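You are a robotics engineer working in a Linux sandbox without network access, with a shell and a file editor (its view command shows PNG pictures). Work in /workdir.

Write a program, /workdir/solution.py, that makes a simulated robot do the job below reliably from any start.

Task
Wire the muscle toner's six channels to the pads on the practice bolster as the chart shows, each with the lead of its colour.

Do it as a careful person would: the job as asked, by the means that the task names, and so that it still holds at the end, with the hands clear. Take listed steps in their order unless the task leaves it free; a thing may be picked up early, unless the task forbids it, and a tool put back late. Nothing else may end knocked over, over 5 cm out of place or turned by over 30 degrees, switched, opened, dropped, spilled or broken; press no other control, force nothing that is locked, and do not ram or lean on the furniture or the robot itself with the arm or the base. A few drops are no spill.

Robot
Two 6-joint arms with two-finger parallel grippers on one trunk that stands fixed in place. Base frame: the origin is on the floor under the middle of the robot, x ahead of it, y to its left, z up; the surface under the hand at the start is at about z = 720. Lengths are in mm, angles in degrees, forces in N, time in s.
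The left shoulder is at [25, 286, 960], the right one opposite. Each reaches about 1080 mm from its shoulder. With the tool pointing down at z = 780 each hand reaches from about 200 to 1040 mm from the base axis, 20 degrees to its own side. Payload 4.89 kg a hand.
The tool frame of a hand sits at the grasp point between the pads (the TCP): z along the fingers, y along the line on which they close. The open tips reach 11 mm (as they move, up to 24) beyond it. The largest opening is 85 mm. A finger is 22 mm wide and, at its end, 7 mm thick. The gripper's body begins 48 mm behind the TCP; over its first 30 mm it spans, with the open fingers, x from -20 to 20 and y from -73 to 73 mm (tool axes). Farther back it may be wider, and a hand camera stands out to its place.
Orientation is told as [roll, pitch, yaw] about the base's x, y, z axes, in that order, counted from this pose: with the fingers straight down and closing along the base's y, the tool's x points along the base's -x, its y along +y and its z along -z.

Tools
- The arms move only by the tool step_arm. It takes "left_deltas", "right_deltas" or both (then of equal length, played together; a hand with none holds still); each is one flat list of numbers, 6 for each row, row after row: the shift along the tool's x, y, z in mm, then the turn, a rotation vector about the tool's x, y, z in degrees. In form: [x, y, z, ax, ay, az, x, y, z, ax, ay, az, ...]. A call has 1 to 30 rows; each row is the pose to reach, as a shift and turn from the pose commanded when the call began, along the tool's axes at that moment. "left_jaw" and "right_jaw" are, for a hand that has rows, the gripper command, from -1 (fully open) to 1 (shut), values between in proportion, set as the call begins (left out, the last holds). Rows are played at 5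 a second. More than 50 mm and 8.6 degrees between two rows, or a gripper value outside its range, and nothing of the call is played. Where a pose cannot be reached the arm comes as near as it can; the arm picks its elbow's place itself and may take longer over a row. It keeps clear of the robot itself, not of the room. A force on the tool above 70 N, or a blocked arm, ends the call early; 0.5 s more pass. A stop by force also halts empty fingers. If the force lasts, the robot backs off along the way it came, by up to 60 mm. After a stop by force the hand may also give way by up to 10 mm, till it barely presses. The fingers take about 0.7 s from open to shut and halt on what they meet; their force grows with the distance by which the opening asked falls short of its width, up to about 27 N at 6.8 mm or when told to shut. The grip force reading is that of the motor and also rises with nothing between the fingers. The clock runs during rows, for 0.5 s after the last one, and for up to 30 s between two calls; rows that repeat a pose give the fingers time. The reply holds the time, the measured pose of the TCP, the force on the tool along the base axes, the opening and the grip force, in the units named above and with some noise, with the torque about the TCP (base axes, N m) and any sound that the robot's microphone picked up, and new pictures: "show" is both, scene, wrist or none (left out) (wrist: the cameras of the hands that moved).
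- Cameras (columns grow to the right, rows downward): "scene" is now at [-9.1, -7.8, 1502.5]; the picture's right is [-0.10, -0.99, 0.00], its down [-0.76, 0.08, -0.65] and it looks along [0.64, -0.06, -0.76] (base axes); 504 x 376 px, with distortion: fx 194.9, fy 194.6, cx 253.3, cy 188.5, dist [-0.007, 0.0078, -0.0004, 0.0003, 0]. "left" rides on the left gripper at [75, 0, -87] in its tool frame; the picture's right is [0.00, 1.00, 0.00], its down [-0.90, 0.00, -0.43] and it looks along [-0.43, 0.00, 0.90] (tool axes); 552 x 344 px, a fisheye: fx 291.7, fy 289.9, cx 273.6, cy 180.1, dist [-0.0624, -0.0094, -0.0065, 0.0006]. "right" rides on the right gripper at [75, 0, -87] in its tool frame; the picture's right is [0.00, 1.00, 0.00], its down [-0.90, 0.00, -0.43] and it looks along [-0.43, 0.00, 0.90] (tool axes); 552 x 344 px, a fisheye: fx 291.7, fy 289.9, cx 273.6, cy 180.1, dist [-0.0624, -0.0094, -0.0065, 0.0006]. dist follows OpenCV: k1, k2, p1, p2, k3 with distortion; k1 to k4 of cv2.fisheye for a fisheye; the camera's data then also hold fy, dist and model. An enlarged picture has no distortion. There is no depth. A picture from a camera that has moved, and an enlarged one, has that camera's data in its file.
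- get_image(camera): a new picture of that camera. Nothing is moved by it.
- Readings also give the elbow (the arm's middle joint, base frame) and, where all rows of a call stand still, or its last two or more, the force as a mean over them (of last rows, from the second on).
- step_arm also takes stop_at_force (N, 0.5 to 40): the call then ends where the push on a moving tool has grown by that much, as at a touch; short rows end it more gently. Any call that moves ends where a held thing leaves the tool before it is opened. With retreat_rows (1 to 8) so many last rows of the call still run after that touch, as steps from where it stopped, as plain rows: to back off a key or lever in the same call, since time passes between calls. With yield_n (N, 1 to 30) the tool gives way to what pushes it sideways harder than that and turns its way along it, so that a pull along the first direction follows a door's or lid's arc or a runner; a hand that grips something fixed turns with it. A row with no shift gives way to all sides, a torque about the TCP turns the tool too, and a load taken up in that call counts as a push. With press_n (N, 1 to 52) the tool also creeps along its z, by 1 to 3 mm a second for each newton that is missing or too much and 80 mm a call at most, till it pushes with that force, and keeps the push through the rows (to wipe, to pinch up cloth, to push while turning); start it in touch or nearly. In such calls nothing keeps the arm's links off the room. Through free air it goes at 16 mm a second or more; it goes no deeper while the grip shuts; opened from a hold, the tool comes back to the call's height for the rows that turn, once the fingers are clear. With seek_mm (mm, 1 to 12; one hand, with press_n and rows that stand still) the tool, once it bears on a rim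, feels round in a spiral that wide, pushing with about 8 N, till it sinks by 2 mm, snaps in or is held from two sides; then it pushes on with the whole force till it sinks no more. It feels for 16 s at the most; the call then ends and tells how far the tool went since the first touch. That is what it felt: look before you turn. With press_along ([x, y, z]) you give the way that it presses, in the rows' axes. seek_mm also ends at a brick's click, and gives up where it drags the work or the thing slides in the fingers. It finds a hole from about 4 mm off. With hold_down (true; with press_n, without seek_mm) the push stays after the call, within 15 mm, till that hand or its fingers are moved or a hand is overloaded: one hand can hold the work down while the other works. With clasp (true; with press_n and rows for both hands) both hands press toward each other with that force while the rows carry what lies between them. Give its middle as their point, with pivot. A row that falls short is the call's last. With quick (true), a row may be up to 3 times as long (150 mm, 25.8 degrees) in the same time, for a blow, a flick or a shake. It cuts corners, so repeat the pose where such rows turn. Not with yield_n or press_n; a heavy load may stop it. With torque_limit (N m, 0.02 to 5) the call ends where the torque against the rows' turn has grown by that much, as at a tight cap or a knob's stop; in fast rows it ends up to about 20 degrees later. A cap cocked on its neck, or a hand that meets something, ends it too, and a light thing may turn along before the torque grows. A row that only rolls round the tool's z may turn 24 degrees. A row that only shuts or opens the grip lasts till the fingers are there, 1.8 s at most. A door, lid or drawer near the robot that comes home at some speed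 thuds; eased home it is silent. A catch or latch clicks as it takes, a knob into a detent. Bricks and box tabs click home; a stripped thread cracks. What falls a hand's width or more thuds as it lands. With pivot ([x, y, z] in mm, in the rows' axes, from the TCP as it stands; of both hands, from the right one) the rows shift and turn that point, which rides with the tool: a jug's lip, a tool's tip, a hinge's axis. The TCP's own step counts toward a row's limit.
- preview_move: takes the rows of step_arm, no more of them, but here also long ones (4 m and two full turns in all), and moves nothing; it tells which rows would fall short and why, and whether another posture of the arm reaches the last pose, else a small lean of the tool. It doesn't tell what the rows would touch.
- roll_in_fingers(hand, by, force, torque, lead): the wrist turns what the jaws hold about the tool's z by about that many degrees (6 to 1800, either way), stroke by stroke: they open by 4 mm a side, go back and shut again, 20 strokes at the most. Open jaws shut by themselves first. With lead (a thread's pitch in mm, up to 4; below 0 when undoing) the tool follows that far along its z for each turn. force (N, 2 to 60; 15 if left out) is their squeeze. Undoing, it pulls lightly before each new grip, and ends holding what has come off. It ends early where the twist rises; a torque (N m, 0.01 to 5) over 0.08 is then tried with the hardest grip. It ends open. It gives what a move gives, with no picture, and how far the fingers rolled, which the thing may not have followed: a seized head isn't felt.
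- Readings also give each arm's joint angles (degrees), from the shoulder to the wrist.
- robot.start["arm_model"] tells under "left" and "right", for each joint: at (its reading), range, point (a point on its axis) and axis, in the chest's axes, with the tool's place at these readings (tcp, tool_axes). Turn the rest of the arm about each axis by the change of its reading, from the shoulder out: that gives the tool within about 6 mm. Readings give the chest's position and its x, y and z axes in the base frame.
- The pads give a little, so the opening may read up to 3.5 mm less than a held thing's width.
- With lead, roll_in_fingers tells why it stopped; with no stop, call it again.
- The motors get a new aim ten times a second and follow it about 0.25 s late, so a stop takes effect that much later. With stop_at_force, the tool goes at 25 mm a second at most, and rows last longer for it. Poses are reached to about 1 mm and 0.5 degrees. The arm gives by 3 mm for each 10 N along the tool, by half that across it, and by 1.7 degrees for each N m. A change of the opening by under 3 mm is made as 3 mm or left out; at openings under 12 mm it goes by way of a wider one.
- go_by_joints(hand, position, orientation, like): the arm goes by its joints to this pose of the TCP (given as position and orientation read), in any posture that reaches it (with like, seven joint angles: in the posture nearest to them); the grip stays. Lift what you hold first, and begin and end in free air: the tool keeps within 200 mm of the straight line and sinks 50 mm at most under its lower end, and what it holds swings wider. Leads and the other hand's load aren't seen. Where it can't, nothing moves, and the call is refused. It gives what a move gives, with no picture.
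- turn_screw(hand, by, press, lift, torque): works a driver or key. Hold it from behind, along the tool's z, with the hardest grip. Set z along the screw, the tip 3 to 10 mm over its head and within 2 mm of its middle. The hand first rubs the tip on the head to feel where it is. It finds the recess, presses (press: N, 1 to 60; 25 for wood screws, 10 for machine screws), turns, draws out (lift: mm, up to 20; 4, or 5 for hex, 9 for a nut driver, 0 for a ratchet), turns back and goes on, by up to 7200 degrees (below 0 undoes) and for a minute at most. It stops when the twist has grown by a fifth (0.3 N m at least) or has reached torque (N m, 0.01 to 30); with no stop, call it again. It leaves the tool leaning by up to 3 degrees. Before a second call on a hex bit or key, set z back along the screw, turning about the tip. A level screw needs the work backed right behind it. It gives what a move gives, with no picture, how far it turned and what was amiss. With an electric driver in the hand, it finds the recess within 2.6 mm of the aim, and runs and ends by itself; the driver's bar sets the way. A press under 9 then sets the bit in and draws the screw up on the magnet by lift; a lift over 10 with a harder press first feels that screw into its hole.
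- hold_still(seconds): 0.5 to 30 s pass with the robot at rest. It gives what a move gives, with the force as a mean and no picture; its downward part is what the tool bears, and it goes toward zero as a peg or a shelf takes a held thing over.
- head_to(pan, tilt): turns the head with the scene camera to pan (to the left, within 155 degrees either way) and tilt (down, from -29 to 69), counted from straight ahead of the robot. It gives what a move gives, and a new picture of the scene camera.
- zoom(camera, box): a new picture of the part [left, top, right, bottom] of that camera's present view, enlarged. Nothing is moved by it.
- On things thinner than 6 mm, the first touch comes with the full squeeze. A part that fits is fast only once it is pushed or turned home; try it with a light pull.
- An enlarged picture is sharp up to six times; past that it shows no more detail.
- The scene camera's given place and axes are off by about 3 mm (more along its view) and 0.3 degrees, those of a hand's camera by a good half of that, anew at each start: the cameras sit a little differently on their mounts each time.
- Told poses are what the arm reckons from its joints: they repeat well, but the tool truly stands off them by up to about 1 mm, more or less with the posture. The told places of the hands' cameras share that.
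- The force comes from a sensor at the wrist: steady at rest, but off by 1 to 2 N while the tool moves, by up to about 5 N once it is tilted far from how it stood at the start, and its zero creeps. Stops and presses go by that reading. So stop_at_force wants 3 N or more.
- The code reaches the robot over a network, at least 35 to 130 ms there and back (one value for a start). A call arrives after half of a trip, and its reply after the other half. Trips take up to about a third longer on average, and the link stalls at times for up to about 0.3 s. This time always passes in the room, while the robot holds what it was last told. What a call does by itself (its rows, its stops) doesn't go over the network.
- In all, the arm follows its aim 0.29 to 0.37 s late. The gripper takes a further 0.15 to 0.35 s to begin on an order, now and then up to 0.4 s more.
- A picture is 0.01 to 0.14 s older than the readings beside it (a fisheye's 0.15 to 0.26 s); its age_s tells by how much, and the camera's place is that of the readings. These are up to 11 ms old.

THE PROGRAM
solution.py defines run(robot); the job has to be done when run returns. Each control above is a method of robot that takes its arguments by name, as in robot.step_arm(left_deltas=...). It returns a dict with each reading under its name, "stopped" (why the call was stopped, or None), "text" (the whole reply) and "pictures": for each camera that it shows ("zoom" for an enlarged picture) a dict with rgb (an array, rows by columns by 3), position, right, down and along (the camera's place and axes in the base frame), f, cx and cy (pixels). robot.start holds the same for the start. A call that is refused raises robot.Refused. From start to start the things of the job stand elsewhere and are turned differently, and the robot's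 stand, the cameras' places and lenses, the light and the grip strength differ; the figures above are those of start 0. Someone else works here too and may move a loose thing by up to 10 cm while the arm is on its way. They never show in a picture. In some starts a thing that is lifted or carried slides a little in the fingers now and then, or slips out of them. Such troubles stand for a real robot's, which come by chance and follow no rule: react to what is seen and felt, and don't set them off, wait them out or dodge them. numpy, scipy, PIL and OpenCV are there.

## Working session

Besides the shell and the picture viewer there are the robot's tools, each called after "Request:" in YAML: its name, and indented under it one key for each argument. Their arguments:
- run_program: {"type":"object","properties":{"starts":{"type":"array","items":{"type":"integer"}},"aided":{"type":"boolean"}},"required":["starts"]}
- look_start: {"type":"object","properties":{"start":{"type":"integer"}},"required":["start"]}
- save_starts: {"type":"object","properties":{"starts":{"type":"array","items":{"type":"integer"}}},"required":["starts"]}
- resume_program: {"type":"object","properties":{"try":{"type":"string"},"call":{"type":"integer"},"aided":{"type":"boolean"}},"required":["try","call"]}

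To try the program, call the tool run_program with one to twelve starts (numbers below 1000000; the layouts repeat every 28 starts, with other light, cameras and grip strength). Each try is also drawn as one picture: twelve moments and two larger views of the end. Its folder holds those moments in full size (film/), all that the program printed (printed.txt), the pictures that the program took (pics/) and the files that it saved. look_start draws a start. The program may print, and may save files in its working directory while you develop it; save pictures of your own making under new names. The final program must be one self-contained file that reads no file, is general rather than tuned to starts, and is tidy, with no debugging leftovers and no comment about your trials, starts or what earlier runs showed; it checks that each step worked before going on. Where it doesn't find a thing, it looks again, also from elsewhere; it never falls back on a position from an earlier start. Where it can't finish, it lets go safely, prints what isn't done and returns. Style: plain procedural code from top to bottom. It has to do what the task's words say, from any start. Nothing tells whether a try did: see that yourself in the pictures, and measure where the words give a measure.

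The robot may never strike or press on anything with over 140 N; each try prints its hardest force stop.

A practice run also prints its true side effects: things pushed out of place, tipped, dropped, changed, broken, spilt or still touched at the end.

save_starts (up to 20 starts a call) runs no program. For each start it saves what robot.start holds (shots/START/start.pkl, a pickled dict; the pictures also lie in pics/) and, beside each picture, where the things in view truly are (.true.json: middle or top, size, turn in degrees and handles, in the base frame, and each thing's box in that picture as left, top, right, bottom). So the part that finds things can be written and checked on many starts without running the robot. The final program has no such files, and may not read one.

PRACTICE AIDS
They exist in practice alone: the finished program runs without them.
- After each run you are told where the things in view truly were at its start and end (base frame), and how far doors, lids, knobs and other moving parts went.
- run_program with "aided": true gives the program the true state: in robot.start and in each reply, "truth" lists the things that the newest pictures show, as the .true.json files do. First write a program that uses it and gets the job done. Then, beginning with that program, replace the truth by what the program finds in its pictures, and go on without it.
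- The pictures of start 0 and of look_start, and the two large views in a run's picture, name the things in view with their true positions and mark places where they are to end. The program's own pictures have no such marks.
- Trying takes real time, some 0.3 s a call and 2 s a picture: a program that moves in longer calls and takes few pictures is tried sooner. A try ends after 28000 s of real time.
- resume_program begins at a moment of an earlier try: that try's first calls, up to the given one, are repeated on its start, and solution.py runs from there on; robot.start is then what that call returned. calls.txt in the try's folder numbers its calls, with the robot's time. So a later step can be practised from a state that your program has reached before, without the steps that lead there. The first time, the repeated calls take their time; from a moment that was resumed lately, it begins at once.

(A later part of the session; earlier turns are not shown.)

```bash
cd /workdir && cat dev/src/f_pick.py
```

```text
# ---------------------------------------------------------------- picking up and carrying plugs

def grasp_stance(plug, along=-5.0):
    """The stance in which the fingertips stand on the table on either side of a plug, leant away from a near device."""
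    tips = plug.place + along * unit(plug.heading) - RADIUS * UP
    leant = [tool_axes(plug.heading, lean * unit(plug.heading)) for lean in (0, 15, -15)]
    return max(((tips - FINGERTIP * axes[:, 2], axes) for axes in leant), key=lambda stance: min(hand_room(*stance), 0))


def hand_room(position, axes):
    return (room_round(position + HAND_SHAPE[:, :3] @ axes.T) - HAND_SHAPE[:, 3]).min()


def can_take(hand, plug):
    position, axes = grasp_stance(plug)
    return reaches(hand, position, axes, 15) and reaches(hand, position + 70 * UP, axes, 10) and hand_room(position, axes) > 0


def clutter(pic, masks, plug, along=-5.0):
    """The share of the table under the two fingers that is taken up by cords."""
    leads = sum(masks.values())
    middle = plug.place + along * unit(plug.heading) - 3 * UP
    prints = [grid(middle + side * 13 * unit(plug.heading + 90), unit(plug.heading), unit(plug.heading + 90), 24, 7, 1.0)
              for side in (-1, 1)]
    return sample(pic, leads, np.vstack(prints)).mean()


def look_from_above(hand, thing):
    """Bring the hand over a plug or a stretch of cord; returns its camera's picture and the leads' masks in that."""
    over, axes = grasp_stance(thing, 15)
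    over = over + 65 * UP
    if length((stance_of(hand)[0] - over)[:2]) > 80 and reaches(hand, over + 50 * UP, axes, 5):
        travel({hand: (over + 50 * UP, axes)}, rest=0, jaws={hand: 21})
    travel({hand: (over, axes)}, rest=2, jaws={hand: 21})
    pic = picture(hand)
    return pic, lead_masks(pic)


def look_closely(hand, plug):
    """Find a plug again with the hand's camera; also tells where along it to grip."""
    for _ in range(4):
        pic, masks = look_from_above(hand, plug)
        plugs = loose_plugs(pic, masks, plug.colour, plug.place, 300, 0.7)
        note("close", plug.colour, *[np.r_[p.place[:2], p.heading, p.score * 10] for p in plugs])  #D
        if not plugs:
            break
        seen = max(plugs, key=lambda other: other.score - length(other.place - plug.place) / 120)
        if length(seen.place - plug.place) < 35 and abs(wrap(seen.heading - plug.heading)) < 30:
            note("clutter", [100 * clutter(pic, masks, seen, along) for along in (-11, -8, -5, -2, 1)])  #D
            return seen, min((-5, -2, -8, 1, -11), key=lambda along: clutter(pic, masks, seen, along) + abs(along + 5) / 400)
        plug = seen
        if not can_take(hand, plug):
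            break
    raise Trouble(f"the {plug.colour} plug is not where it was")


def search(colour):
    """Look for a plug that the head's camera has missed, with the left hand's camera from several places."""
    for spot in ((110, -120), (110, 180), (330, 150), (250, 430)):
        position, axes = to_base(job.mat.pose, (*spot, 240)), tool_axes(job.mat.pose[2])
        if reaches("left", position, axes) and hand_room(position, axes) > 30:
            travel({"left": (position, axes)}, rest=2)
            pic = picture("left")
            plugs = loose_plugs(pic, lead_masks(pic), colour, position, 500, 1.0)
            note("SEARCH", colour, *[np.r_[p.place[:2], p.heading, p.score * 10] for p in plugs])  #D
            if plugs:
                return plugs[0]
    return None


def pinch(hand, thing, along, thickness):
    """Take a plug or a cord as deep between the fingers as the table and the cords on it allow."""
    low, axes = grasp_stance(thing, along)
    touch = min(3.5 + 2 * job.failures[thing.colour], 9)
    travel({hand: (low + 20 * UP, axes)}, step=25)
    move({hand: (low + 5.5 * UP, axes)}, step=5, rest=0, stop_at_force=touch)
    set_jaws(hand, 16)
    shift(hand, (low[2] - 6 - stance_of(hand)[0][2]) * UP, rows=4, rest=0, stop_at_force=touch)
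    raised = stance_of(hand)[0][2] - low[2]
    shift(hand, 1.5 * UP, rest=0)
    set_jaws(hand, 0)
    position, axes = stance_of(hand)
    lying = thing.place + max(np.clip(raised, -2, 2), raised - 2) * UP
    offset = axes.T @ (lying - position) * (1, 0, 1)
    note("PICK", hand, thing.colour, "along", along, "raised", raised, "width", opening(hand), "offset", offset)  #D
    if opening(hand) < thickness:
        raise Trouble(f"the {thing.colour} lead did not come between the fingers")
    job.held[hand] = SimpleNamespace(colour=thing.colour, heading=thing.heading, offset=offset, thickness=thickness)
    carry(hand, (position + 30 * UP, axes), step=15, rest=0, stop_at_force=SNAG)


def pick(hand, plug):
    """Take a plug by its barrel; False if the grip has caught a cord as well."""
    pinch(hand, *look_closely(hand, plug), 10)
    return opening(hand) < 13.5


def carry(hand, stance, step=35.0, **options):
    """Move a hand that holds a lead, and make sure that it still holds it; if it is stopped, go back a little."""
    start = stance_of(hand)[0]
    free = move({hand: stance}, step=step, **options)
    if not free:
        back = start - stance_of(hand)[0]
        shift(hand, back * 20 / max(length(back), 20), rows=2, rest=3)
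    check_grip(hand)
    if not free or length(stance_of(hand)[0] - stance[0]) > 15:
        raise Trouble(f"the {hand} hand was held up on its way")


def check_grip(hand):
    grip = job.held[hand]
    if opening(hand) < 0.8 * grip.thickness:
        job.held[hand] = None
        raise Trouble(f"the {grip.colour} lead has slipped out of the fingers")


def plug_place(hand):
    position, axes = stance_of(hand)
    return position + axes @ job.held[hand].offset


def holding(hand, place, heading, toward=None, tilt=0.0):
    """The stance that puts the held plug at a place, the fingers leant toward a heading as far as the reach demands."""
    if toward is None:
        toward = heading_of(place - job.arms[hand].point[0])
    for lean in range(0, 81, 5):
        axes = tool_axes(heading, lean * unit(toward - 90)) @ Rotation.from_euler("y", -tilt, degrees=True).as_matrix()
        if reaches(hand, place - axes @ job.held[hand].offset, axes):
            return place - axes @ job.held[hand].offset, axes
    raise Trouble(f"the {hand} hand cannot reach a place")


def put_down(hand, spot, heading):
    """Lay the held plug on the table at a spot and leave it there."""
    here = plug_place(hand)
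    height = 45 + 90 * (room_round(np.linspace(here, spot + 45 * UP, 30)).min() < 60)
    if here[2] < TABLE + height - 20:
        shift(hand, (TABLE + height - here[2]) * UP, rows=5, rest=0, stop_at_force=SNAG)
    carry(hand, holding(hand, spot + height * UP, heading), rest=0, stop_at_force=SNAG)
    carry(hand, holding(hand, spot + 22 * UP, heading))
    shift(hand, -20 * UP, rows=4, rest=0, stop_at_force=3.5)
    let_go(hand)


def let_go(hand):
    set_jaws(hand, 24)
    job.held[hand] = None
    shift(hand, -85 * stance_of(hand)[1][:, 2], rows=4, rest=0)


def pin_spot(pic, masks, other, middle, size):
    """Where a fingertip bears on another lead's cord alone, far from the held plug; None if there is no such place."""
    points = grid(np.r_[middle[:2], TABLE + 3], (1, 0, 0), (0, 1, 0), size + 60, size + 60, 1.5)
    tops = {name: sample(pic, core_of(mask), points) for name, mask in masks.items()}
    clear = distance_from(tops[job.held["left"].colour] > 0.3, 1.5)
    level = distance_from(cv2.blur(sum(tops.values()), (7, 7)) > 0.7, 1.5)
    away = length((points - plug_place("left"))[..., :2])
    fit = ((tops[other] > 0.9) & (cv2.blur(tops[other], (17, 17)) > 0.09) & (clear > 14) & (level > 10) & (away > 170)
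           & (length(points - middle) < size / 2) & (room_to_edge(points) > 5))
    worth = away + 10 * np.minimum(clear, 24) + 6 * np.minimum(level, 20)
    for place in points[fit][np.argsort(-worth[fit])][::5]:
        spot = SimpleNamespace(place=place + 3 * UP, heading=job.mat.pose[2] + 90)
        if can_take("right", spot) and hand_room(place + FINGERTIP * UP, tool_axes(spot.heading)) > 10:
            return spot
    return None


def pin_neighbour():
    """Keep the lead that is most entangled with the held one on the table, with the right fingertips on its cord."""
    shared = overlaps()[job.held["left"].colour]
    other = max(shared, key=shared.get)
    aim = shared[other] > 40 and pin_spot(job.view, job.masks, other, plug_place("left"), 1100)
    note("PIN", other, *[f"{k}:{v}" for k, v in shared.items() if v], to_device(job.bolster, aim.place) if aim else None)  #D
    if aim:
        pic, masks = look_from_above("right", SimpleNamespace(place=aim.place + 25 * unit(aim.heading), heading=aim.heading))
        spot = pin_spot(pic, masks, other, aim.place, 110)
        note("PIN at", (spot.place - aim.place) if spot else None)  #D
        if spot:
            hold_down((spot.place + (FINGERTIP - 3) * UP, tool_axes(spot.heading)), PINNING_FORCE, 0)


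def hoist():
    """Draw the held lead up clear of the others, well inside the table's edge."""
    heading = job.held["left"].heading
    here = plug_place("left") * (1, 1, 0) + TABLE * UP
    here += max(to_device(job.mat, here)[1] - TABLE_RIGHT + 150, 0) * unit(job.mat.pose[2] + 90)
    for height, turned in ((120, heading), (450, heading), (LEAD_LENGTH + 10, job.toner.pose[2] + 90)):
        carry("left", holding("left", here + height * UP, turned), rest=0, stop_at_force=SNAG)
        shot(height)  #D


def trail(colour, lane):
    """Lower the hoisted lead onto a lane that far before the bolster, drawing it out toward its socket in the toner."""
    heading, socket = job.toner.pose[2] + 90, seat(job.toner, colour, 70)
    far = to_device(job.bolster, socket - (LEAD_LENGTH + 30) * unit(heading))[1]
    spot = clear_spot(to_base(job.bolster.pose, (-lane, min(far, 370), 0)), colour)
    note("lay", colour, "spot", to_device(job.bolster, spot))  #D
    along = unit(heading_of(socket - spot))
    carry("left", holding("left", spot + 50 * along + (LEAD_LENGTH - 10) * UP, heading), stop_at_force=SNAG)
    shot("over")  #D
    park("right")
    carry("left", holding("left", spot + 60 * along + (LEAD_LENGTH - 42) * UP, heading), step=1.5, rest=0)
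    carry("left", holding("left", spot + 200 * along + (LEAD_LENGTH - 100) * UP, heading), step=15, rest=0)
    carry("left", holding("left", socket + 90 * UP, heading), step=30, rest=0)


def shot(tag): pass  #D


def draw_out(colour, plug):
    """Pinch a lead's cord near an end whose plug cannot be taken or seen, and lift that end over to a clear spot."""
    anchors = [seat(device, colour) for device in seated_in(colour)]
    holds = [hold for hold in find_cord(job.view, job.masks, colour, to_base(job.mat.pose, (300, 60, 0)), 1300)
             if can_take("left", hold) and room_round(hold.place) > 45 and room_to_edge(hold.place) > 10
             and (plug is None or length(hold.place - plug.place) < 220)]
    if not holds:
        raise Trouble(f"the {colour} lead is not seen where it can be taken")
    holds.sort(key=lambda hold: abs(length(hold.place - plug.place) - 80) if plug
               else -sum(length(hold.place - anchor) for anchor in anchors))
    aim = holds[job.failures[colour] // 2 % min(len(holds), 3)]
    holds = [hold for hold in find_cord(*look_from_above("left", aim), colour, aim.place, 150)
             if abs(np.cos(np.radians(hold.heading - aim.heading))) > 0.75 and can_take("left", hold)]
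    if not holds:
        raise Trouble(f"the {colour} cord is not where it was")
    hold = min(holds, key=lambda hold: length(hold.place - aim.place))
    hold.heading = aim.heading + wrap(2 * (hold.heading - aim.heading)) / 2
    pinch("left", hold, 0, 0.8)
    end = min(length(hold.place - plug.place) + 20, 200) if plug else 200
    tether = max([LEAD_LENGTH - 150 - 1.5 * end] + [length(hold.place - anchor) for anchor in anchors])
    spot = clear_spot(to_base(job.bolster.pose, (-80, 230, 0)), colour, tether)
    ways = unit(heading_of(seat(job.toner, colour) - spot) + np.array([0, 30, -30, 60, -60, 90, -90]))
    goal = max(spot + 0.7 * end * ways, key=lambda place: min(room_round(place), room_to_edge(place) + 30, 50))
    note("DRAWOUT", colour, "end", end, "tether", tether, "hold", to_device(job.bolster, hold.place), "spot", to_device(job.bolster, spot))  #D
    aloft = max(end + 30, 120) * UP
    for place in (hold.place + 40 * ways[0] + aloft, spot + 0.2 * (goal - spot) + aloft, goal + 55 * UP):
        carry("left", holding("left", place, hold.heading), rest=0, stop_at_force=SNAG - 2)
    let_go("left")
```

```bash
cd /workdir && cat dev/src/g_plug.py dev/src/h_run.py
```

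```text
# ---------------------------------------------------------------- holding the devices

def pressing(hand, point, turn, lean=60):
    """The stance in which a hand, leant far over, has the lower edge of its fingertips on a point."""
    toward = heading_of(point - job.arms[hand].point[0]) + turn
    axes = tool_axes(toward + 180, lean * unit(toward - 90))
    return point - axes @ (-11, 0, FINGERTIP), axes


def holding_down(device, along, nearer=0.0):
    """Where the right hand holds a device, as near to a hole as the left hand allows; None if it is out of reach."""
    if device is job.bolster:
        spots = [((35, min(along + 138, 115), 69), 35)]
    else:
        spots = [((65, u + nearer, 93), turn) for u in np.linspace(min(along + 150, 126), 126, 8) for turn in (20, 8)]
        spots.append(((35, 128 + nearer, 93), 8))
    for spot, turn in spots:
        position, axes = pressing("right", to_base(device.pose, spot), turn)
        if reaches("right", position, axes, 15):
            return position, axes
    return None


def toner_out_of_reach():
    """By how much the toner has to come along its row before the right hand can hold it."""
    return next((nearer for nearer in range(0, 100, 2) if holding_down(job.toner, 126, nearer)), 100)


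def draw_toner(by):
    """Hook the left fingertips over the toner's far end and draw it toward the right hand."""
    along = unit(job.toner.pose[2] - 90)
    hooks = [pressing("left", to_base(job.toner.pose, (inward, -167, 77)), -15, 48) for inward in range(70, 10, -10)]
    position, axes = next((hook for hook in hooks if reaches("left", *hook, 18)), hooks[-1])
    travel({"left": (position + 60 * UP - 110 * axes[:, 2], axes)}, jaws={"left": 0}, rest=0)
    travel({"left": (position + 30 * UP, axes)}, step=25)
    move({"left": (position, axes)}, step=10, stop_at_force=6)
    if not shift("left", 30 * along, rows=6, rest=0, stop_at_force=6):
        shift("left", (by + 11) * along - 2 * UP, rows=8, stop_at_force=35)
    shift("left", 12 * UP - 6 * along, rest=0)
    lift_off("left")


def hold_down(stance, force, jaws):
    """Press the right fingers on a thing, so that it does not slide."""
    position, axes = stance
    if length(stance_of("right")[0] - position) > 150:
        travel({"right": (position + 50 * UP - 110 * axes[:, 2], axes)}, rest=0)
    travel({"right": (position + 15 * UP, axes)}, step=20, rest=2, jaws={"right": jaws})
    if shift("right", -28 * UP, rows=6, rest=0, stop_at_force=5):
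        raise Trouble("the right fingers found nothing to press on")
    note("touch", stance_of("right")[0] - position)  #D
    for _ in range(3):
        for push in sorted({min(force, 30), force}):
            shift("right", np.zeros(3), rest=6, press_n=push, press_along=(-UP @ axes).tolist(), hold_down=True)
        if force_on("right")[2] > 0.75 * force:
            return
    raise Trouble("the right hand could not keep its push")


def steady(device, colour):
    """Hold a device down near a lead's hole; False if the right hand cannot reach it."""
    stance = holding_down(device, hole_of(device, colour)[1])
    if stance:
        hold_down(stance, HOLDING_FORCE, 10)
    return stance is not None


def lift_off(hand):
    shift(hand, 45 * UP, rows=3, rest=0)
    shift(hand, 35 * UP - 110 * stance_of(hand)[1][:, 2], rows=4, rest=0)


# ---------------------------------------------------------------- plugging in

def refit(device):
    """Find a device exactly from the left hand, which hovers before it; False if it stands somewhere else by now."""
    pic = picture("left")
    hidden = cv2.dilate(sum(colour_masks(pic).values()), None, iterations=2)
    cv2.fillPoly(hidden, [FINGERS_IN_VIEW], 1)
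    image = np.where(hidden > 0, np.nan, brightness(pic))
    near, score = fit_device(pic, image, device, device.pose, (17, 17, 5), 4)
    far, rival = fit_device(pic, image, device, device.pose, (110, 110, 15), 5)
    note("refit", device.name, near, "by", near - device.pose, "score", score, rival)  #D
    if max(score, rival) < 0.22:
        raise Trouble(f"the {device.name} is not where it was")
    device.pose = far if rival > score + 0.03 else near
    return device.pose is near


def before(device, back, up=0.0, aside=0.0, tilt=0.0):
    """The stance that has the held plug that far before, above and beside its seat, with its pin raised by an angle."""
    grip = job.held["left"]
    _, axes = holding("left", seat(device, grip.colour, -5, 50), device.pose[2], device.pose[2] + 90, tilt)
    return seat(device, grip.colour, back, up) + aside * unit(device.pose[2] - 90) - axes @ grip.offset, axes


def approach(device):
    """Bring the held plug before a device, far enough from the row's first hole to see all of it, and find it exactly."""
    aside = max(0, -22 - hole_of(device, job.held["left"].colour)[1]) if device is job.toner else 0
    for _ in range(3):
        carry("left", before(device, 35, 80, aside), rest=2)
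        if refit(device):
            return
    raise Trouble(f"the {device.name} could not be made out")


def slot_view(ahead):
    """An enlarged picture of what lies that far ahead of the held plug's middle, seen between the fingers."""
    middle = plug_place("left") - ahead * stance_of("left")[1][:, 0]
    return enlarged("left", picture("left"), box_round(middle, 26))


def barrel_front(pic):
    """The top of the held barrel's round front in a picture from the left hand."""
    grip, axes = job.held["left"], stance_of("left")[1]
    points = grid(plug_place("left") - axes @ (BARREL - 4, 0, RADIUS), axes[:, 1], -axes[:, 0], 25, 40, 0.2)
    hue = LEADS[grip.colour] - np.mean(LEADS[grip.colour])
    rgb = sample(pic, pic["rgb"], points)
    vivid = np.sqrt(np.clip(rgb @ hue / (hue @ hue), 0.8 * (rgb.max(2) > 240), 0.8))
    ahead, aside = np.mgrid[-50:16, -40:41] * 0.2
    off = np.hypot(aside, np.maximum(ahead + 5.7, 0))
    inside, rim = (off > 3) & (off < 5.7), (off > 5.9) & (off < 7.5) & (ahead > -5.7)
    scores = cv2.matchTemplate(np.float32(vivid), np.float32(inside / inside.sum() - rim / rim.sum()), cv2.TM_CCORR)
    _, score, _, (column, row) = cv2.minMaxLoc(scores)
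    note("front", (row + 50) * 0.2 - 24, (column + 40) * 0.2 - 12.5, "score", score)  #D
    if score < 0.18:
        raise Trouble(f"the {grip.colour} plug is not seen in the fingers")
    return points[row + 50, column + 40]


def pin_showing(pic, front):
    """How much of the pin shows beyond the barrel's front against a dark ground."""
    axes = stance_of("left")[1]
    strip = sample(pic, brightness(pic), grid(front - 7.5 * axes[:, 0], axes[:, 1], -axes[:, 0], 8, 14, 0.2))
    contrast = strip[:, 15:26].mean(1) - np.minimum(strip[:, :8].mean(1), strip[:, -8:].mean(1))
    return 0.5 + 0.2 * np.cumsum(contrast - 0.3).argmax()


def measure_grip(device):
    """See how the plug sits in the fingers: the further its pin hangs down, the less of it shows beyond the barrel."""
    grip, axes = job.held["left"], before(device, 0)[1]
    hole = hole_of(device, grip.colour)
    dark = hole + ((0, -21.5 * np.sign(hole[1]), 4) if device is job.toner else (-10, 0, -30))
    carry("left", (to_base(device.pose, dark) - axes @ (grip.offset + (-50, 0, 31)), axes), step=15, rest=2)
    pic = slot_view(18)
    front = barrel_front(pic)
    pin = pin_showing(pic, front)
    tilt = (8.6 - pin) / 0.35 if pin > 1 else 32.0
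    grip.tilt = max(tilt, -12) if abs(tilt) > 4 else 0.0
    sin, cos = np.sin(np.radians(grip.tilt)), np.cos(np.radians(grip.tilt))
    raised = max(0, 15 * sin - 5 * cos, -24 * sin)
    position, axes = stance_of("left")
    grip.offset = (front - position) @ axes + (BARREL * cos + RADIUS * sin + raised, 0, RADIUS * cos - BARREL * sin - raised)
    note("GRIP", "pin", pin, "tilt", grip.tilt, "offset", grip.offset)  #D


def find_hole(pic, device, hole):
    """Where the dark hole lies that is expected at a point of a device's front."""
    points = grid(hole, unit(device.pose[2] - 90), UP, 22, 22, 0.2)
    face = cv2.GaussianBlur(sample(pic, brightness(pic), points), (0, 0), 3)
    spokes = [(int(round(18 * np.sin(t))), int(round(18 * np.cos(t)))) for t in np.radians(np.arange(0, 360, 45))]
    core = cv2.GaussianBlur(face, (0, 0), 4)
    contrast = np.sort([np.roll(face, spoke, (0, 1)) for spoke in spokes], 0)[1] - core
    contrast = contrast[18:-18, 18:-18]
    row, column = np.unravel_index(contrast.argmax(), contrast.shape)
    note("hole", (column + 18) * 0.2 - 11, (row + 18) * 0.2 - 11, "contrast", contrast.max())  #D
    if contrast.max() < 0.15:
        return hole
    return on_plane(pic, project(pic, points[row + 18, column + 18]), hole, UP)


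def steer(place):
    """Shift the held plug to a place, to within a millimetre, unless it touches something on the way."""
    for _ in range(3):
        error = place - plug_place("left")
        if length(error) > 0.7 and length(force_on("left") - job.held["left"].load) < 4:
            shift("left", error, rows=int(length(error) / 5) + 1, stop_at_force=8)


def start_plug(device):
    """Bring the pin level before its hole and feel it in until it meets the catch; returns the hole's place or None."""
    grip, inward = job.held["left"], unit(device.pose[2])
    carry("left", before(device, 22), step=8, rest=2, stop_at_force=10)
    hole = find_hole(slot_view(30), device, to_base(device.pose, hole_of(device, grip.colour)))
    if grip.tilt:
        carry("left", before(device, 26, tilt=grip.tilt), rest=2, stop_at_force=10)
    job.snapped, grip.load = False, force_on("left")
    for width, up in ((3, 0), (4, 3), (4, -3)):
        steer(hole - (TIP + 8) * inward + up * UP)
        shift("left", np.zeros(3), press_n=10, seek_mm=width, press_along=(inward @ stance_of("left")[1]).tolist())
        check_grip("left")
        tip = plug_place("left") + TIP * inward - hole
        note("START", grip.colour, device.name, "depth", tip @ inward, "u", tip @ unit(device.pose[2] - 90), "z", tip[2], "snap", job.snapped, extra()[:120])  #D
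        if job.snapped or (tip @ inward > 2.5 and "sank" in (job.now["stopped"] or "")):
            return hole
        shift("left", -11 * inward, rows=2, rest=2)
    return None


def push_on(device, hole, force, give, rocking=()):
    """Push a started plug, yielding to its sides, until it snaps in, bears a force or has given by a length.

    Returns whether the fingers met any resistance.
    """
    grip, inward, rocking = job.held["left"], unit(device.pose[2]), list(rocking)
    limit, met = plug_place("left") @ inward + 14, False
    pushes = []  #D
    for _ in range(25):
        position, axes = stance_of("left")
        felt = force_on("left") - grip.load
        push, depth = -felt @ inward, plug_place("left") @ inward
        pushes.append("%.0f,%.0f,%.0f/%.1f" % (push, felt @ unit(device.pose[2] - 90), felt[2], (plug_place("left") - hole) @ inward + TIP))  #D
        if push > 4 and not met:
            limit, met = depth + give, True
        at_front = (position + axes @ (-11, 0, FINGERTIP) - hole) @ inward > 0
        if job.snapped or (push > force and not rocking) or depth > limit or at_front:
            break
        shift("left", rocking.pop(0) if push > force else 2.5 * inward + 0.15 * (felt + push * inward))
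    note("HOME", device.name, hole_of(device, grip.colour)[1], job.snapped, "w", opening("left"), *pushes)  #D
    for _ in range(4):
        felt = force_on("left") - grip.load
        if length(felt) > 8:
            shift("left", felt / 6)
    return met


def grip_anew(device, place, along, deep, width):
    """Open the fingers round a plug whose pin rests in a hole, and close them upright at another place along it."""
    grip, axes = job.held["left"], before(device, 0)[1]
    grip.offset = np.array([along, grip.offset[1], deep])
    set_jaws("left", 18)
    move({"left": (place - axes @ grip.offset, axes)}, step=10, rest=2)
    grip.load = force_on("left")
    set_jaws("left", width)


def tap_home(device, hole):
    """Give the plug's shoulder short, brisk pushes, against which a device that slides under a slow one stands."""
    set_jaws("left", 9.5)
    for _ in range(3):
        if not job.snapped and push_on(device, hole, 4, 0):
            row = np.r_[unit(device.pose[2]) @ stance_of("left")[1], 0, 0, 0]
            call("step_arm", left_deltas=np.outer((-26, -26, 13, 13, 0, 0), row).ravel().tolist())
            note("TAP", job.snapped, force_on("left"), extra())  #D


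def push_home(device, hole, steadied):
    """Push a plug home by its barrel or else from behind, where it is free to line up; if it stays out, take it again."""
    place, side = plug_place("left") * (1, 1, 0) + hole[2] * UP, unit(device.pose[2] - 90)
    push_on(device, hole, 28, 4.5 if steadied else 2.5)
    if not job.snapped:
        grip_anew(device, place, -29, 14, 5)
        rocking = [-3 * UP, 6 * UP, -3 * UP, 1.5 * side, -3 * side, 1.5 * side]
        if push_on(device, hole, PUSHING_FORCE, 7 if steadied else 0.5, rocking) and not job.snapped:
            tap_home(device, hole)
            place = plug_place("left") * (1, 1, 0) + hole[2] * UP
    if not job.snapped:
        grip_anew(device, place, -10, 18, 0)
        check_grip("left")


def plug_in(device):
    """Plug the lead that the left hand holds into a device until it is heard to snap in, the right hand holding it down."""
    colour = job.held["left"].colour
    for _ in range(3):
        approach(device)
        measure_grip(device)
        steadied = steady(device, colour)
        hole = start_plug(device)
        if hole is not None:
            push_home(device, hole, steadied)
        if job.snapped:
            job.seated.add((colour, device.name))
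            let_go("left")
        else:
            note("AGAIN", colour, device.name)  #D
            shift("left", -30 * unit(device.pose[2]), rows=3)
        if steadied:
            lift_off("right")
        if job.snapped:
            return
    raise Trouble(f"the {colour} plug did not snap into the {device.name}")


def unplug(colour):
    """Take a lead's plug straight out of the toner again."""
    job.held["left"] = SimpleNamespace(colour=colour, heading=job.toner.pose[2], offset=np.array([-7.0, 0, 19]), thickness=10)
    set_jaws("left", 20)
    approach(job.toner)
    carry("left", before(job.toner, 0, 35), step=15)
    steadied = steady(job.toner, colour)
    carry("left", before(job.toner, 0), step=8, rest=2, stop_at_force=8)
    set_jaws("left", 0)
    shift("left", -40 * unit(job.toner.pose[2]), rows=20)
    if steadied:
        lift_off("right")
    check_grip("left")
    job.seated.remove((colour, "toner"))
    carry("left", before(job.toner, 70, 90), rest=0, stop_at_force=SNAG)


# ---------------------------------------------------------------- the job

def lies_in_front(colour, width):
    """Whether a stretch of a lead lies in a strip of this width before the bolster, where the next leads are laid."""
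    lane = to_base(job.bolster.pose, grid(np.array([-85, 0, 0]), (0, 1, 0), (1, 0, 0), width, 150, 2.0))
    return sample(job.view, core_of(job.masks[colour]), lane).sum() > 50


def can_reach(plug):
    return plug is not None and any(can_take(hand, plug) for hand in HANDS)


def urgency(colour):
    """A loose lead right before the bolster comes first, then a half-wired one, then one that lies further along the front."""
    if seated_in(colour):
        return 65
    return 20 * lies_in_front(colour, 760) + 57 * lies_in_front(colour, 300)


def difficulty(plug):
    if not can_reach(plug):
        return 15
    awkward = not can_take("left", plug) or grasp_stance(plug)[1][2, 2] > -0.99
    return 30 * clutter(job.view, job.masks, plug) + 3 * awkward + to_device(job.mat, plug.place)[0] / 100 - 4 * plug.score


def next_lead():
    """The colour to work on next and its best plug, if one is seen; None if nothing is left to try.

    Of equally urgent leads, those are preferred that lie on top and cross one other at the most.
    The last pads wait for the first sockets, whose leads end just before those pads when they are laid out.
    """
    shared, costs = overlaps(), {}
    colours = [colour for colour in LEADS if len(seated_in(colour)) < 2 and job.failures[colour] < ATTEMPTS]
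    for colour in colours:
        tangle = min(len(pieces(colour)), 5) + min(sorted(shared[colour].values())[-2] / 100, 10)
        hindrance = sum(5 * max(job.wiring[colour][1] - job.wiring[other][0] - 2, 0) for other in colours if other != colour)
        costs[colour] = tangle + hindrance + job.failures[colour] * (4 if urgency(colour) else 8) - urgency(colour)
    for p in job.plugs:  #D
        if p.colour in costs: note("  plug", p.colour, to_device(job.bolster, p.place)[:2].round(), p.heading, "score", p.score, "clutter", clutter(job.view, job.masks, p), "pieces", len(pieces(p.colour)), "take", [can_take(h, p) for h in HANDS], "cost", costs[p.colour], difficulty(p))  #D
    choices = [(colour, plug) for colour in colours for plug in [p for p in job.plugs if p.colour == colour] or [None]]
    return min(choices, key=lambda choice: costs[choice[0]] + difficulty(choice[1]), default=None)


def lay_out(colour):
    """Trail the held lead up to the toner, until its other plug comes to lie between the bolster and the table's edge."""
    lane, middle = 72, to_base(job.bolster.pose, (-40, 170, 0))
    by_the_pads = to_base(job.bolster.pose, grid(np.array([20, 130, 0]), (0, 1, 0), (1, 0, 0), 200, 160, 2.0))
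    for change in (25, 15, 10, 0):
        trail(colour, lane)
        approach(job.toner)
        carry("left", before(job.toner, 25, 35), step=15, rest=8, stop_at_force=2 * SNAG)
        pic = enlarged("scene", picture("scene"), box_round(middle, 260))
        masks = lead_masks(pic)
        tails = loose_plugs(pic, masks, colour, middle, 500, 1.2)[:1]
        note("TAIL", colour, *[np.r_[to_device(job.bolster, t.place)[:2], room_to_edge(t.place), room_round(t.place), 10 * t.score].round() for t in tails], sample(pic, core_of(masks[colour]), by_the_pads).sum())  #D
        if not change or any(room_round(tail.place) > 33 and room_to_edge(tail.place) > 18 for tail in tails):
            return
        lane += change if sample(pic, core_of(masks[colour]), by_the_pads).sum() > 20 else -change
        carry("left", before(job.toner, 70, 90), rest=0)


def connect(plug):
    """Plug in one end of a lead, the toner's first. A plug that the left hand cannot get alone is only moved to a better place."""
    hand = "left" if can_take("left", plug) else "right"
    device = job.bolster if (plug.colour, "toner") in job.seated else job.toner
    if not pick(hand, plug) or hand == "right":
        put_down(hand, clear_spot(plug.place + 100 * unit(plug.heading), plug.colour), job.held[hand].heading)
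        return
    if seated_in(plug.colour):
        lifted = plug_place("left") + 100 * UP + 20 * unit(heading_of(seat(*seated_in(plug.colour), plug.colour) - plug.place))
        carry("left", holding("left", lifted, plug.heading), rest=0, stop_at_force=SNAG)
        carry("left", before(device, 70, 90), rest=0, stop_at_force=SNAG)
    else:
        pin_neighbour()
        shot("pin")  #D
        hoist()
        lay_out(plug.colour)
    plug_in(device)


def work_on(colour, plug):
    """Bring a lead one step further by its plug.

    Where that is hidden, hemmed in or keeps failing, the lead is laid out anew or moved by its cord.
    """
    plug = plug or search(colour)
    if can_reach(plug) and job.failures[colour] % 3 < 2:
        connect(plug)
    elif (colour, "toner") in job.seated and job.failures[colour] % 4 < 3:
        unplug(colour)
        lay_out(colour)
        plug_in(job.toner)
    else:
        draw_out(colour, plug)


def lay_aside(hand):
    """Put a held plug down so that its cord stays stretched out on the table."""
    colour = job.held[hand].colour
    park(*(other for other in HANDS if not job.held[other]))
    if seated_in(colour):
        put_down(hand, clear_spot(to_base(job.bolster.pose, (-80, 230, 0)), colour), job.bolster.pose[2] - 90)
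    else:
        put_down(hand, clear_spot(plug_place(hand), colour), job.toner.pose[2] + 90)


def back_out():
    """After a step has failed, take the hands off the devices and lay down what is held."""
    if job.held["left"] and room_round(plug_place("left")) < 50:
        shift("left", 30 * unit(heading_of(stance_of("left")[1][:, 0])), rows=3, rest=0, stop_at_force=2 * SNAG)
        shift("left", 70 * UP, rows=3, rest=0, stop_at_force=SNAG)
    if not job.held["right"] and stance_of("right")[1][2, 2] > -0.7 and stance_of("right")[0][2] < TABLE + 160:
        lift_off("right")
    for hand in HANDS:
        try:
            if job.held[hand]:
                lay_aside(hand)
        except (Trouble, job.robot.Refused):
            if job.held[hand]:
                drop = plug_place(hand)[2] - TABLE - 10
                shift(hand, -drop * UP, rows=int(abs(drop) / 25) + 1, rest=0, stop_at_force=4)
        if job.held[hand] or opening(hand) < 9 or stance_of(hand)[0][2] < TABLE + 100:
            let_go(hand)


def begin(robot):
    job.robot, job.now = robot, robot.start
    job.arms = {hand: arm_model(hand) for hand in HANDS}
    job.toner, job.bolster, job.chart, job.mat = toner_model(), bolster_model(), chart_model(), mat_model()
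    job.held, job.failures = dict.fromkeys(HANDS), dict.fromkeys(LEADS, 0)
    job.wiring, job.seated, job.snapped = None, set(), False


def bring_toner_within_reach():
    """Draw the toner toward the right hand, by a little only, if that hand could not hold it where it stands."""
    places = []
    for _ in range(3):
        heading = job.toner.pose[2]
        travel({"left": (to_base(job.toner.pose, (-50, 20, 135)), tool_axes(heading, 10 * unit(heading)))}, jaws={"left": 12}, rest=2)
        if refit(job.toner):
            places.append(job.toner.pose[:2])
            by = min(toner_out_of_reach() + 4, 34 - length(places[-1] - places[0]))
            note("DRAW", toner_out_of_reach(), by)  #D
            if by < 5:
                return
            draw_toner(by)


def attempt(step, *arguments):
    """Take a step, and back out of it if it fails; tells whether it has worked."""
    try:
        step(*arguments)
        return True
    except (Trouble, job.robot.Refused) as trouble:
        note("TROUBLE", step.__name__, str(trouble))  #D
        print(f"Setback: {trouble}.")
        picture("scene")  #D
        back_out()
        return False


def wire_up():
    """Work lead by lead. A round that seats no plug counts against its lead, until that has had its attempts."""
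    park(*HANDS)
    survey()
    if not job.seated and not holding_down(job.toner, 126, -20):
        attempt(bring_toner_within_reach)
        park("left")
    look_over_table()
    while choice := next_lead():
        if len(job.seated) >= 2 * NLEADS: break  #D
        seated = len(job.seated)
        attempt(work_on, *choice)
        park(*HANDS)
        look_over_table()
        job.failures[choice[0]] += len(job.seated) <= seated


def report():
    missing = [f"the {colour} lead is not in the {name}" for colour in LEADS for name in ("toner", "bolster")
               if (colour, name) not in job.seated]
    print(f"Not done: {'; '.join(missing)}." if missing else "All six channels are wired as the chart shows.")


def run(robot):
    begin(robot)
    for _ in range(3):
        if attempt(wire_up):
            break
    report()
```

```bash
cd /workdir && ls runs | tail -15 && cat dev/lg.sh && cat dev/tv.py && cat dev/lib.py && cat dev/sub.py && cat dev/mont.py
```

```text
042_start8
043_start7
044_start16
044_start2
044_start7
045_start16
045_start7
046_start19
047_start19
048_start28
048_start35
048_start38
048_start44
048_start45
048_start47
#!/bin/bash
# key lines of a try's log
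for r in "$@"; do echo "== $r"; grep -v '  move\|  shift\|   push\|  plug \| fit \|locate\|likeness\| mat \|clutter\| close \| touch \| front \| hole \| seats \| lay \| refit ' /workdir/runs/$r/log.txt | sed 's/ the left tool went.*//; s/ offset.*//; s/^[0-9]*#//' | cut -c1-170; done
exec(open('/workdir/dev/lib.py').read())
import os; MY,SY=(280,820) if os.environ.get("FULL") else (150,560)
setup(1); ims=[]; lab=[]
cols=int(sys.argv[1]); step=float(sys.argv[2])
for a in sys.argv[3:]:
    r,*sel=a.split(':')
    fs=sorted(glob.glob(f'/workdir/runs/{r}/view_*.pkl'),key=lambda f:int(f.split('_')[-1][:-4]))
    if sel: fs=[fs[int(i)] for i in sel[0].split(',')]
    for f in fs:
        p=loadview(f); im=topview(p,None,(MY,80),(1150,SY),step)
        for g in job.plugs:
            q=to_device(job.mat,g.place); cv2.circle(im,(int((q[1]-80+575)/step),int((MY+SY/2-q[0])/step)),int(30/step),(0,0,0),1)
        ims.append(im); lab.append(r+' '+f.split('_')[-1][:-4])
mont(ims,'/workdir/v/a.png',cols,1,lab)
import glob,pickle,re,sys
src=''.join(open(f).read() for f in sorted(glob.glob('/workdir/dev/src/[a-z]_*.py'))).replace('open("log.txt", "w")','sys.stdout')
exec(src)
class R: pass
def setup(s):
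    r=R(); r.start=pickle.load(open(f'/workdir/shots/{s}/start.pkl','rb'))
    begin(r)
    D=pickle.load(open('/workdir/dev/devs.pkl','rb'))
    if s in D: job.toner.pose,job.bolster.pose,job.chart.pose=[np.array(p) for p in D[s][:3]]
ST=[1,2,3,4,5,6,7,8,9,12,16,17]
def loadpic(f):
    import json
    p=json.load(open(f.replace('.png','.json'))); p=p.get('camera',p) if isinstance(p.get('camera'),dict) else p
    p={k:(np.array(v) if isinstance(v,list) else v) for k,v in p.items()}
    p['rgb']=cv2.imread(f)[:,:,::-1].copy(); return p
def loadview(f):
    pic,poses,job.wiring,job.seated,plugs=pickle.load(open(f,'rb'))
    pic['rgb']=cv2.imdecode(pic['rgb'],1)[:,:,::-1].copy()
    for d,p in zip((job.toner,job.bolster,job.chart,job.mat),poses): d.pose=p
    job.view=pic; job.plugs=[SimpleNamespace(**p) for p in plugs]; return pic
def topview(pic,img=None,mid=(280,80),size=(1150,800),step=1.5):
    h=job.mat.pose[2]; G=grid(to_base(job.mat.pose,(*mid,2)),unit(h-90),-unit(h),*size,step)
    return sample(pic,pic['rgb'] if img is None else img,G)[:,:,::-1].copy()
def maskimg(M):
    o=np.zeros(M['red'].shape+(3,),np.uint8)
    for c in LEADS: o[M[c]>0]=LEADS[c]
    return o
sys.path.insert(0,'/workdir/dev')
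from mont import mont
def picat(run,callno):
    """file of the picture taken by a call (calls.txt number)"""
    L=[l.split() for l in open(f'/workdir/runs/{run}/calls.txt')]
    P=[int(l[0]) for l in L if l[3] in('zoom','get_image','head_to')]
    F=[f for f in sorted(glob.glob(f'/workdir/runs/{run}/pics/*.png'),key=lambda f:int(f.split('/')[-1].split('_')[0])) if not f.split('/')[-1].startswith('000')]
    assert len(P)==len(F),(len(P),len(F))
    return F[P.index(callno)]
def loglines(run,key):
    return [(int(l.split()[0].split('#')[1]),l.split()[1:]) for l in open(f'/workdir/runs/{run}/log.txt') if len(l.split())>1 and l.split()[1]==key]
def statesat(run):
    S={}
    with open(f'/workdir/runs/{run}/state.pkl','rb') as h:
        while True:
            try: n,s=pickle.load(h); S[n]=s
            except EOFError: return S
def sub(p,a,b):
    p='/workdir/dev/src/'+p; s=open(p).read(); assert s.count(a)==1,(p,s.count(a),a); open(p,'w').write(s.replace(a,b))
def redef(p,name,new):
    import re
    p='/workdir/dev/src/'+p; s=open(p).read(); m=re.search(r'^def %s\(.*?(?=^def |^# ----|\Z)'%name,s,re.S|re.M); assert m,name
    open(p,'w').write(s[:m.start()]+(new.strip('\n')+'\n\n\n' if new.strip() else '')+s[m.end():])
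import sys,cv2,numpy as np
def mont(ims,out,cols=3,scale=1.0,labels=None):
    ims=[cv2.resize(i,None,fx=scale,fy=scale,interpolation=cv2.INTER_AREA if scale<1 else cv2.INTER_CUBIC) for i in ims]
    H=max(i.shape[0] for i in ims);W=max(i.shape[1] for i in ims)
    ims=[cv2.copyMakeBorder(i,0,H-i.shape[0],0,W-i.shape[1],0) for i in ims]
    if labels:
        for i,l in zip(ims,labels): cv2.putText(i,str(l),(3,14),0,.5,(0,0,0),3);cv2.putText(i,str(l),(3,14),0,.5,(0,255,255),1)
    while len(ims)%cols: ims.append(np.zeros_like(ims[0]))
    cv2.imwrite(out,np.vstack([np.hstack(ims[k:k+cols]) for k in range(0,len(ims),cols)]))
if __name__=='__main__':
    out,cols,scale=sys.argv[1],int(sys.argv[2]),float(sys.argv[3])
    mont([cv2.imread(f) for f in sys.argv[4:]],out,cols,scale,[f.split('/')[-1] for f in sys.argv[4:]])
```

```bash
cd /workdir && ls runs/048_start47 | head -40; grep -n -B6 -A12 'PIN orange' runs/048_start47/log.txt | cut -c1-260 | head -60
```

```text
calls.txt
film
film.png
log.txt
pics
printed.txt
solution.py
state.pkl
view_012.pkl
view_039.pkl
view_100.pkl
view_142.pkl
view_207.pkl
view_251.pkl
view_314.pkl
view_358.pkl
view_378.pkl
view_435.pkl
view_495.pkl
view_549.pkl
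view_594.pkl
view_647.pkl
view_691.pkl
30-38#18   shift left [0.0, 0.0, 0.0] at [533.4, -237.8, 749.6] F [0.2, 0.6, 0.1] w 15.9 
31-40#19   shift left [-0.0, -0.0, -11.6] at [533.3, -237.8, 744.5] F [0.7, 0.0, 1.8] w 15.9 stopped in row 4 (left hand): the force on the tool changed by as much as was asked; the commanded pose now li
32-40#20   shift left [0.0, 0.0, 1.5] at [533.3, -237.7, 745.4] F [0.4, -0.4, 1.3] w 15.9 
33-43#21   shift left [0.0, 0.0, 0.0] at [533.4, -237.7, 745.4] F [0.4, -0.6, 1.4] w 12.4 
34-43#21 PICK left green along -5.0 raised 0.5 width 12.4 offset [-5.4, -0.0, 18.9]
35-44#22   move left [533.0, -238.0, 775.0] off [0.1, 0.2, 0.2] [0.0, 0.0, 144.0] F [0.3, 0.3, 0.5] w 12.4 j7 -171.2 
36:44#22 PIN orange orange:244 [729.4, 427.7, 6.0]
37-51#23   move right [928.0, -607.0, 859.0] off [-53.9, -12.4, 8.9] [0.0, 4.0, 32.0] F [-9.3, -4.9, 2.8] w 22.8 j7 -53.9 stopped in row 26 (right hand): the force on the tool passed its limit at 86 N (the readings are from after th
38-51#23 TROUBLE work_on a hand was held up on its way
39-56#25   move right [400.0, -560.0, 980.0] off [0.9, 4.3, -6.7] [-0.0, 1.0, -161.0] F [0.6, 0.1, 0.1] w 21.2 j7 116.7 
40-64#27   move left [518.0, -84.0, 784.0] off [0.9, 0.3, 0.5] [0.0, -0.0, 44.0] F [0.7, 0.3, 0.5] w 12.4 j7 80.2 
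41-65#28   move left [518.0, -84.0, 761.0] off [-0.4, -0.7, 0.4] [-0.0, -0.0, 44.0] F [0.6, 0.0, 1.3] w 12.0 j7 80.1 
42-67#29   shift left [-0.0, -0.0, -20.0] at [518.3, -84.6, 744.7] F [0.3, 0.4, 1.1] w 12.0 stopped in row 4 (left hand): the force on the tool changed by as much as was asked; the commanded pose now li
43-69#30   shift left [0.0, 0.0, 0.0] at [518.3, -84.6, 744.7] F [-0.1, 0.5, 0.6] w 24.0 
44-70#31   shift left [-0.3, 0.1, 85.0] at [517.7, -83.7, 830.1] F [0.2, 0.3, 0.4] w 24.0 
45-72#32   shift left [-0.5, 0.3, 100.0] at [517.6, -83.8, 930.2] F [-0.1, 0.0, 0.3] w 24.0 
46-75#33   move left [430.0, 440.0, 980.0] off [-2.5, -0.7, 0.4] [-0.0, 0.0, -45.0] F [0.6, -0.2, 0.2] w 24.0 j7 -68.9 
47-75#39 fit toner [929.3, 388.0, -46.0] by [0.3, 0.0, 0.0] score 0.44
48-75#39 fit bolster [676.7, 179.7, -44.3] by [0.0, 0.0, 0.0] score 0.61
```

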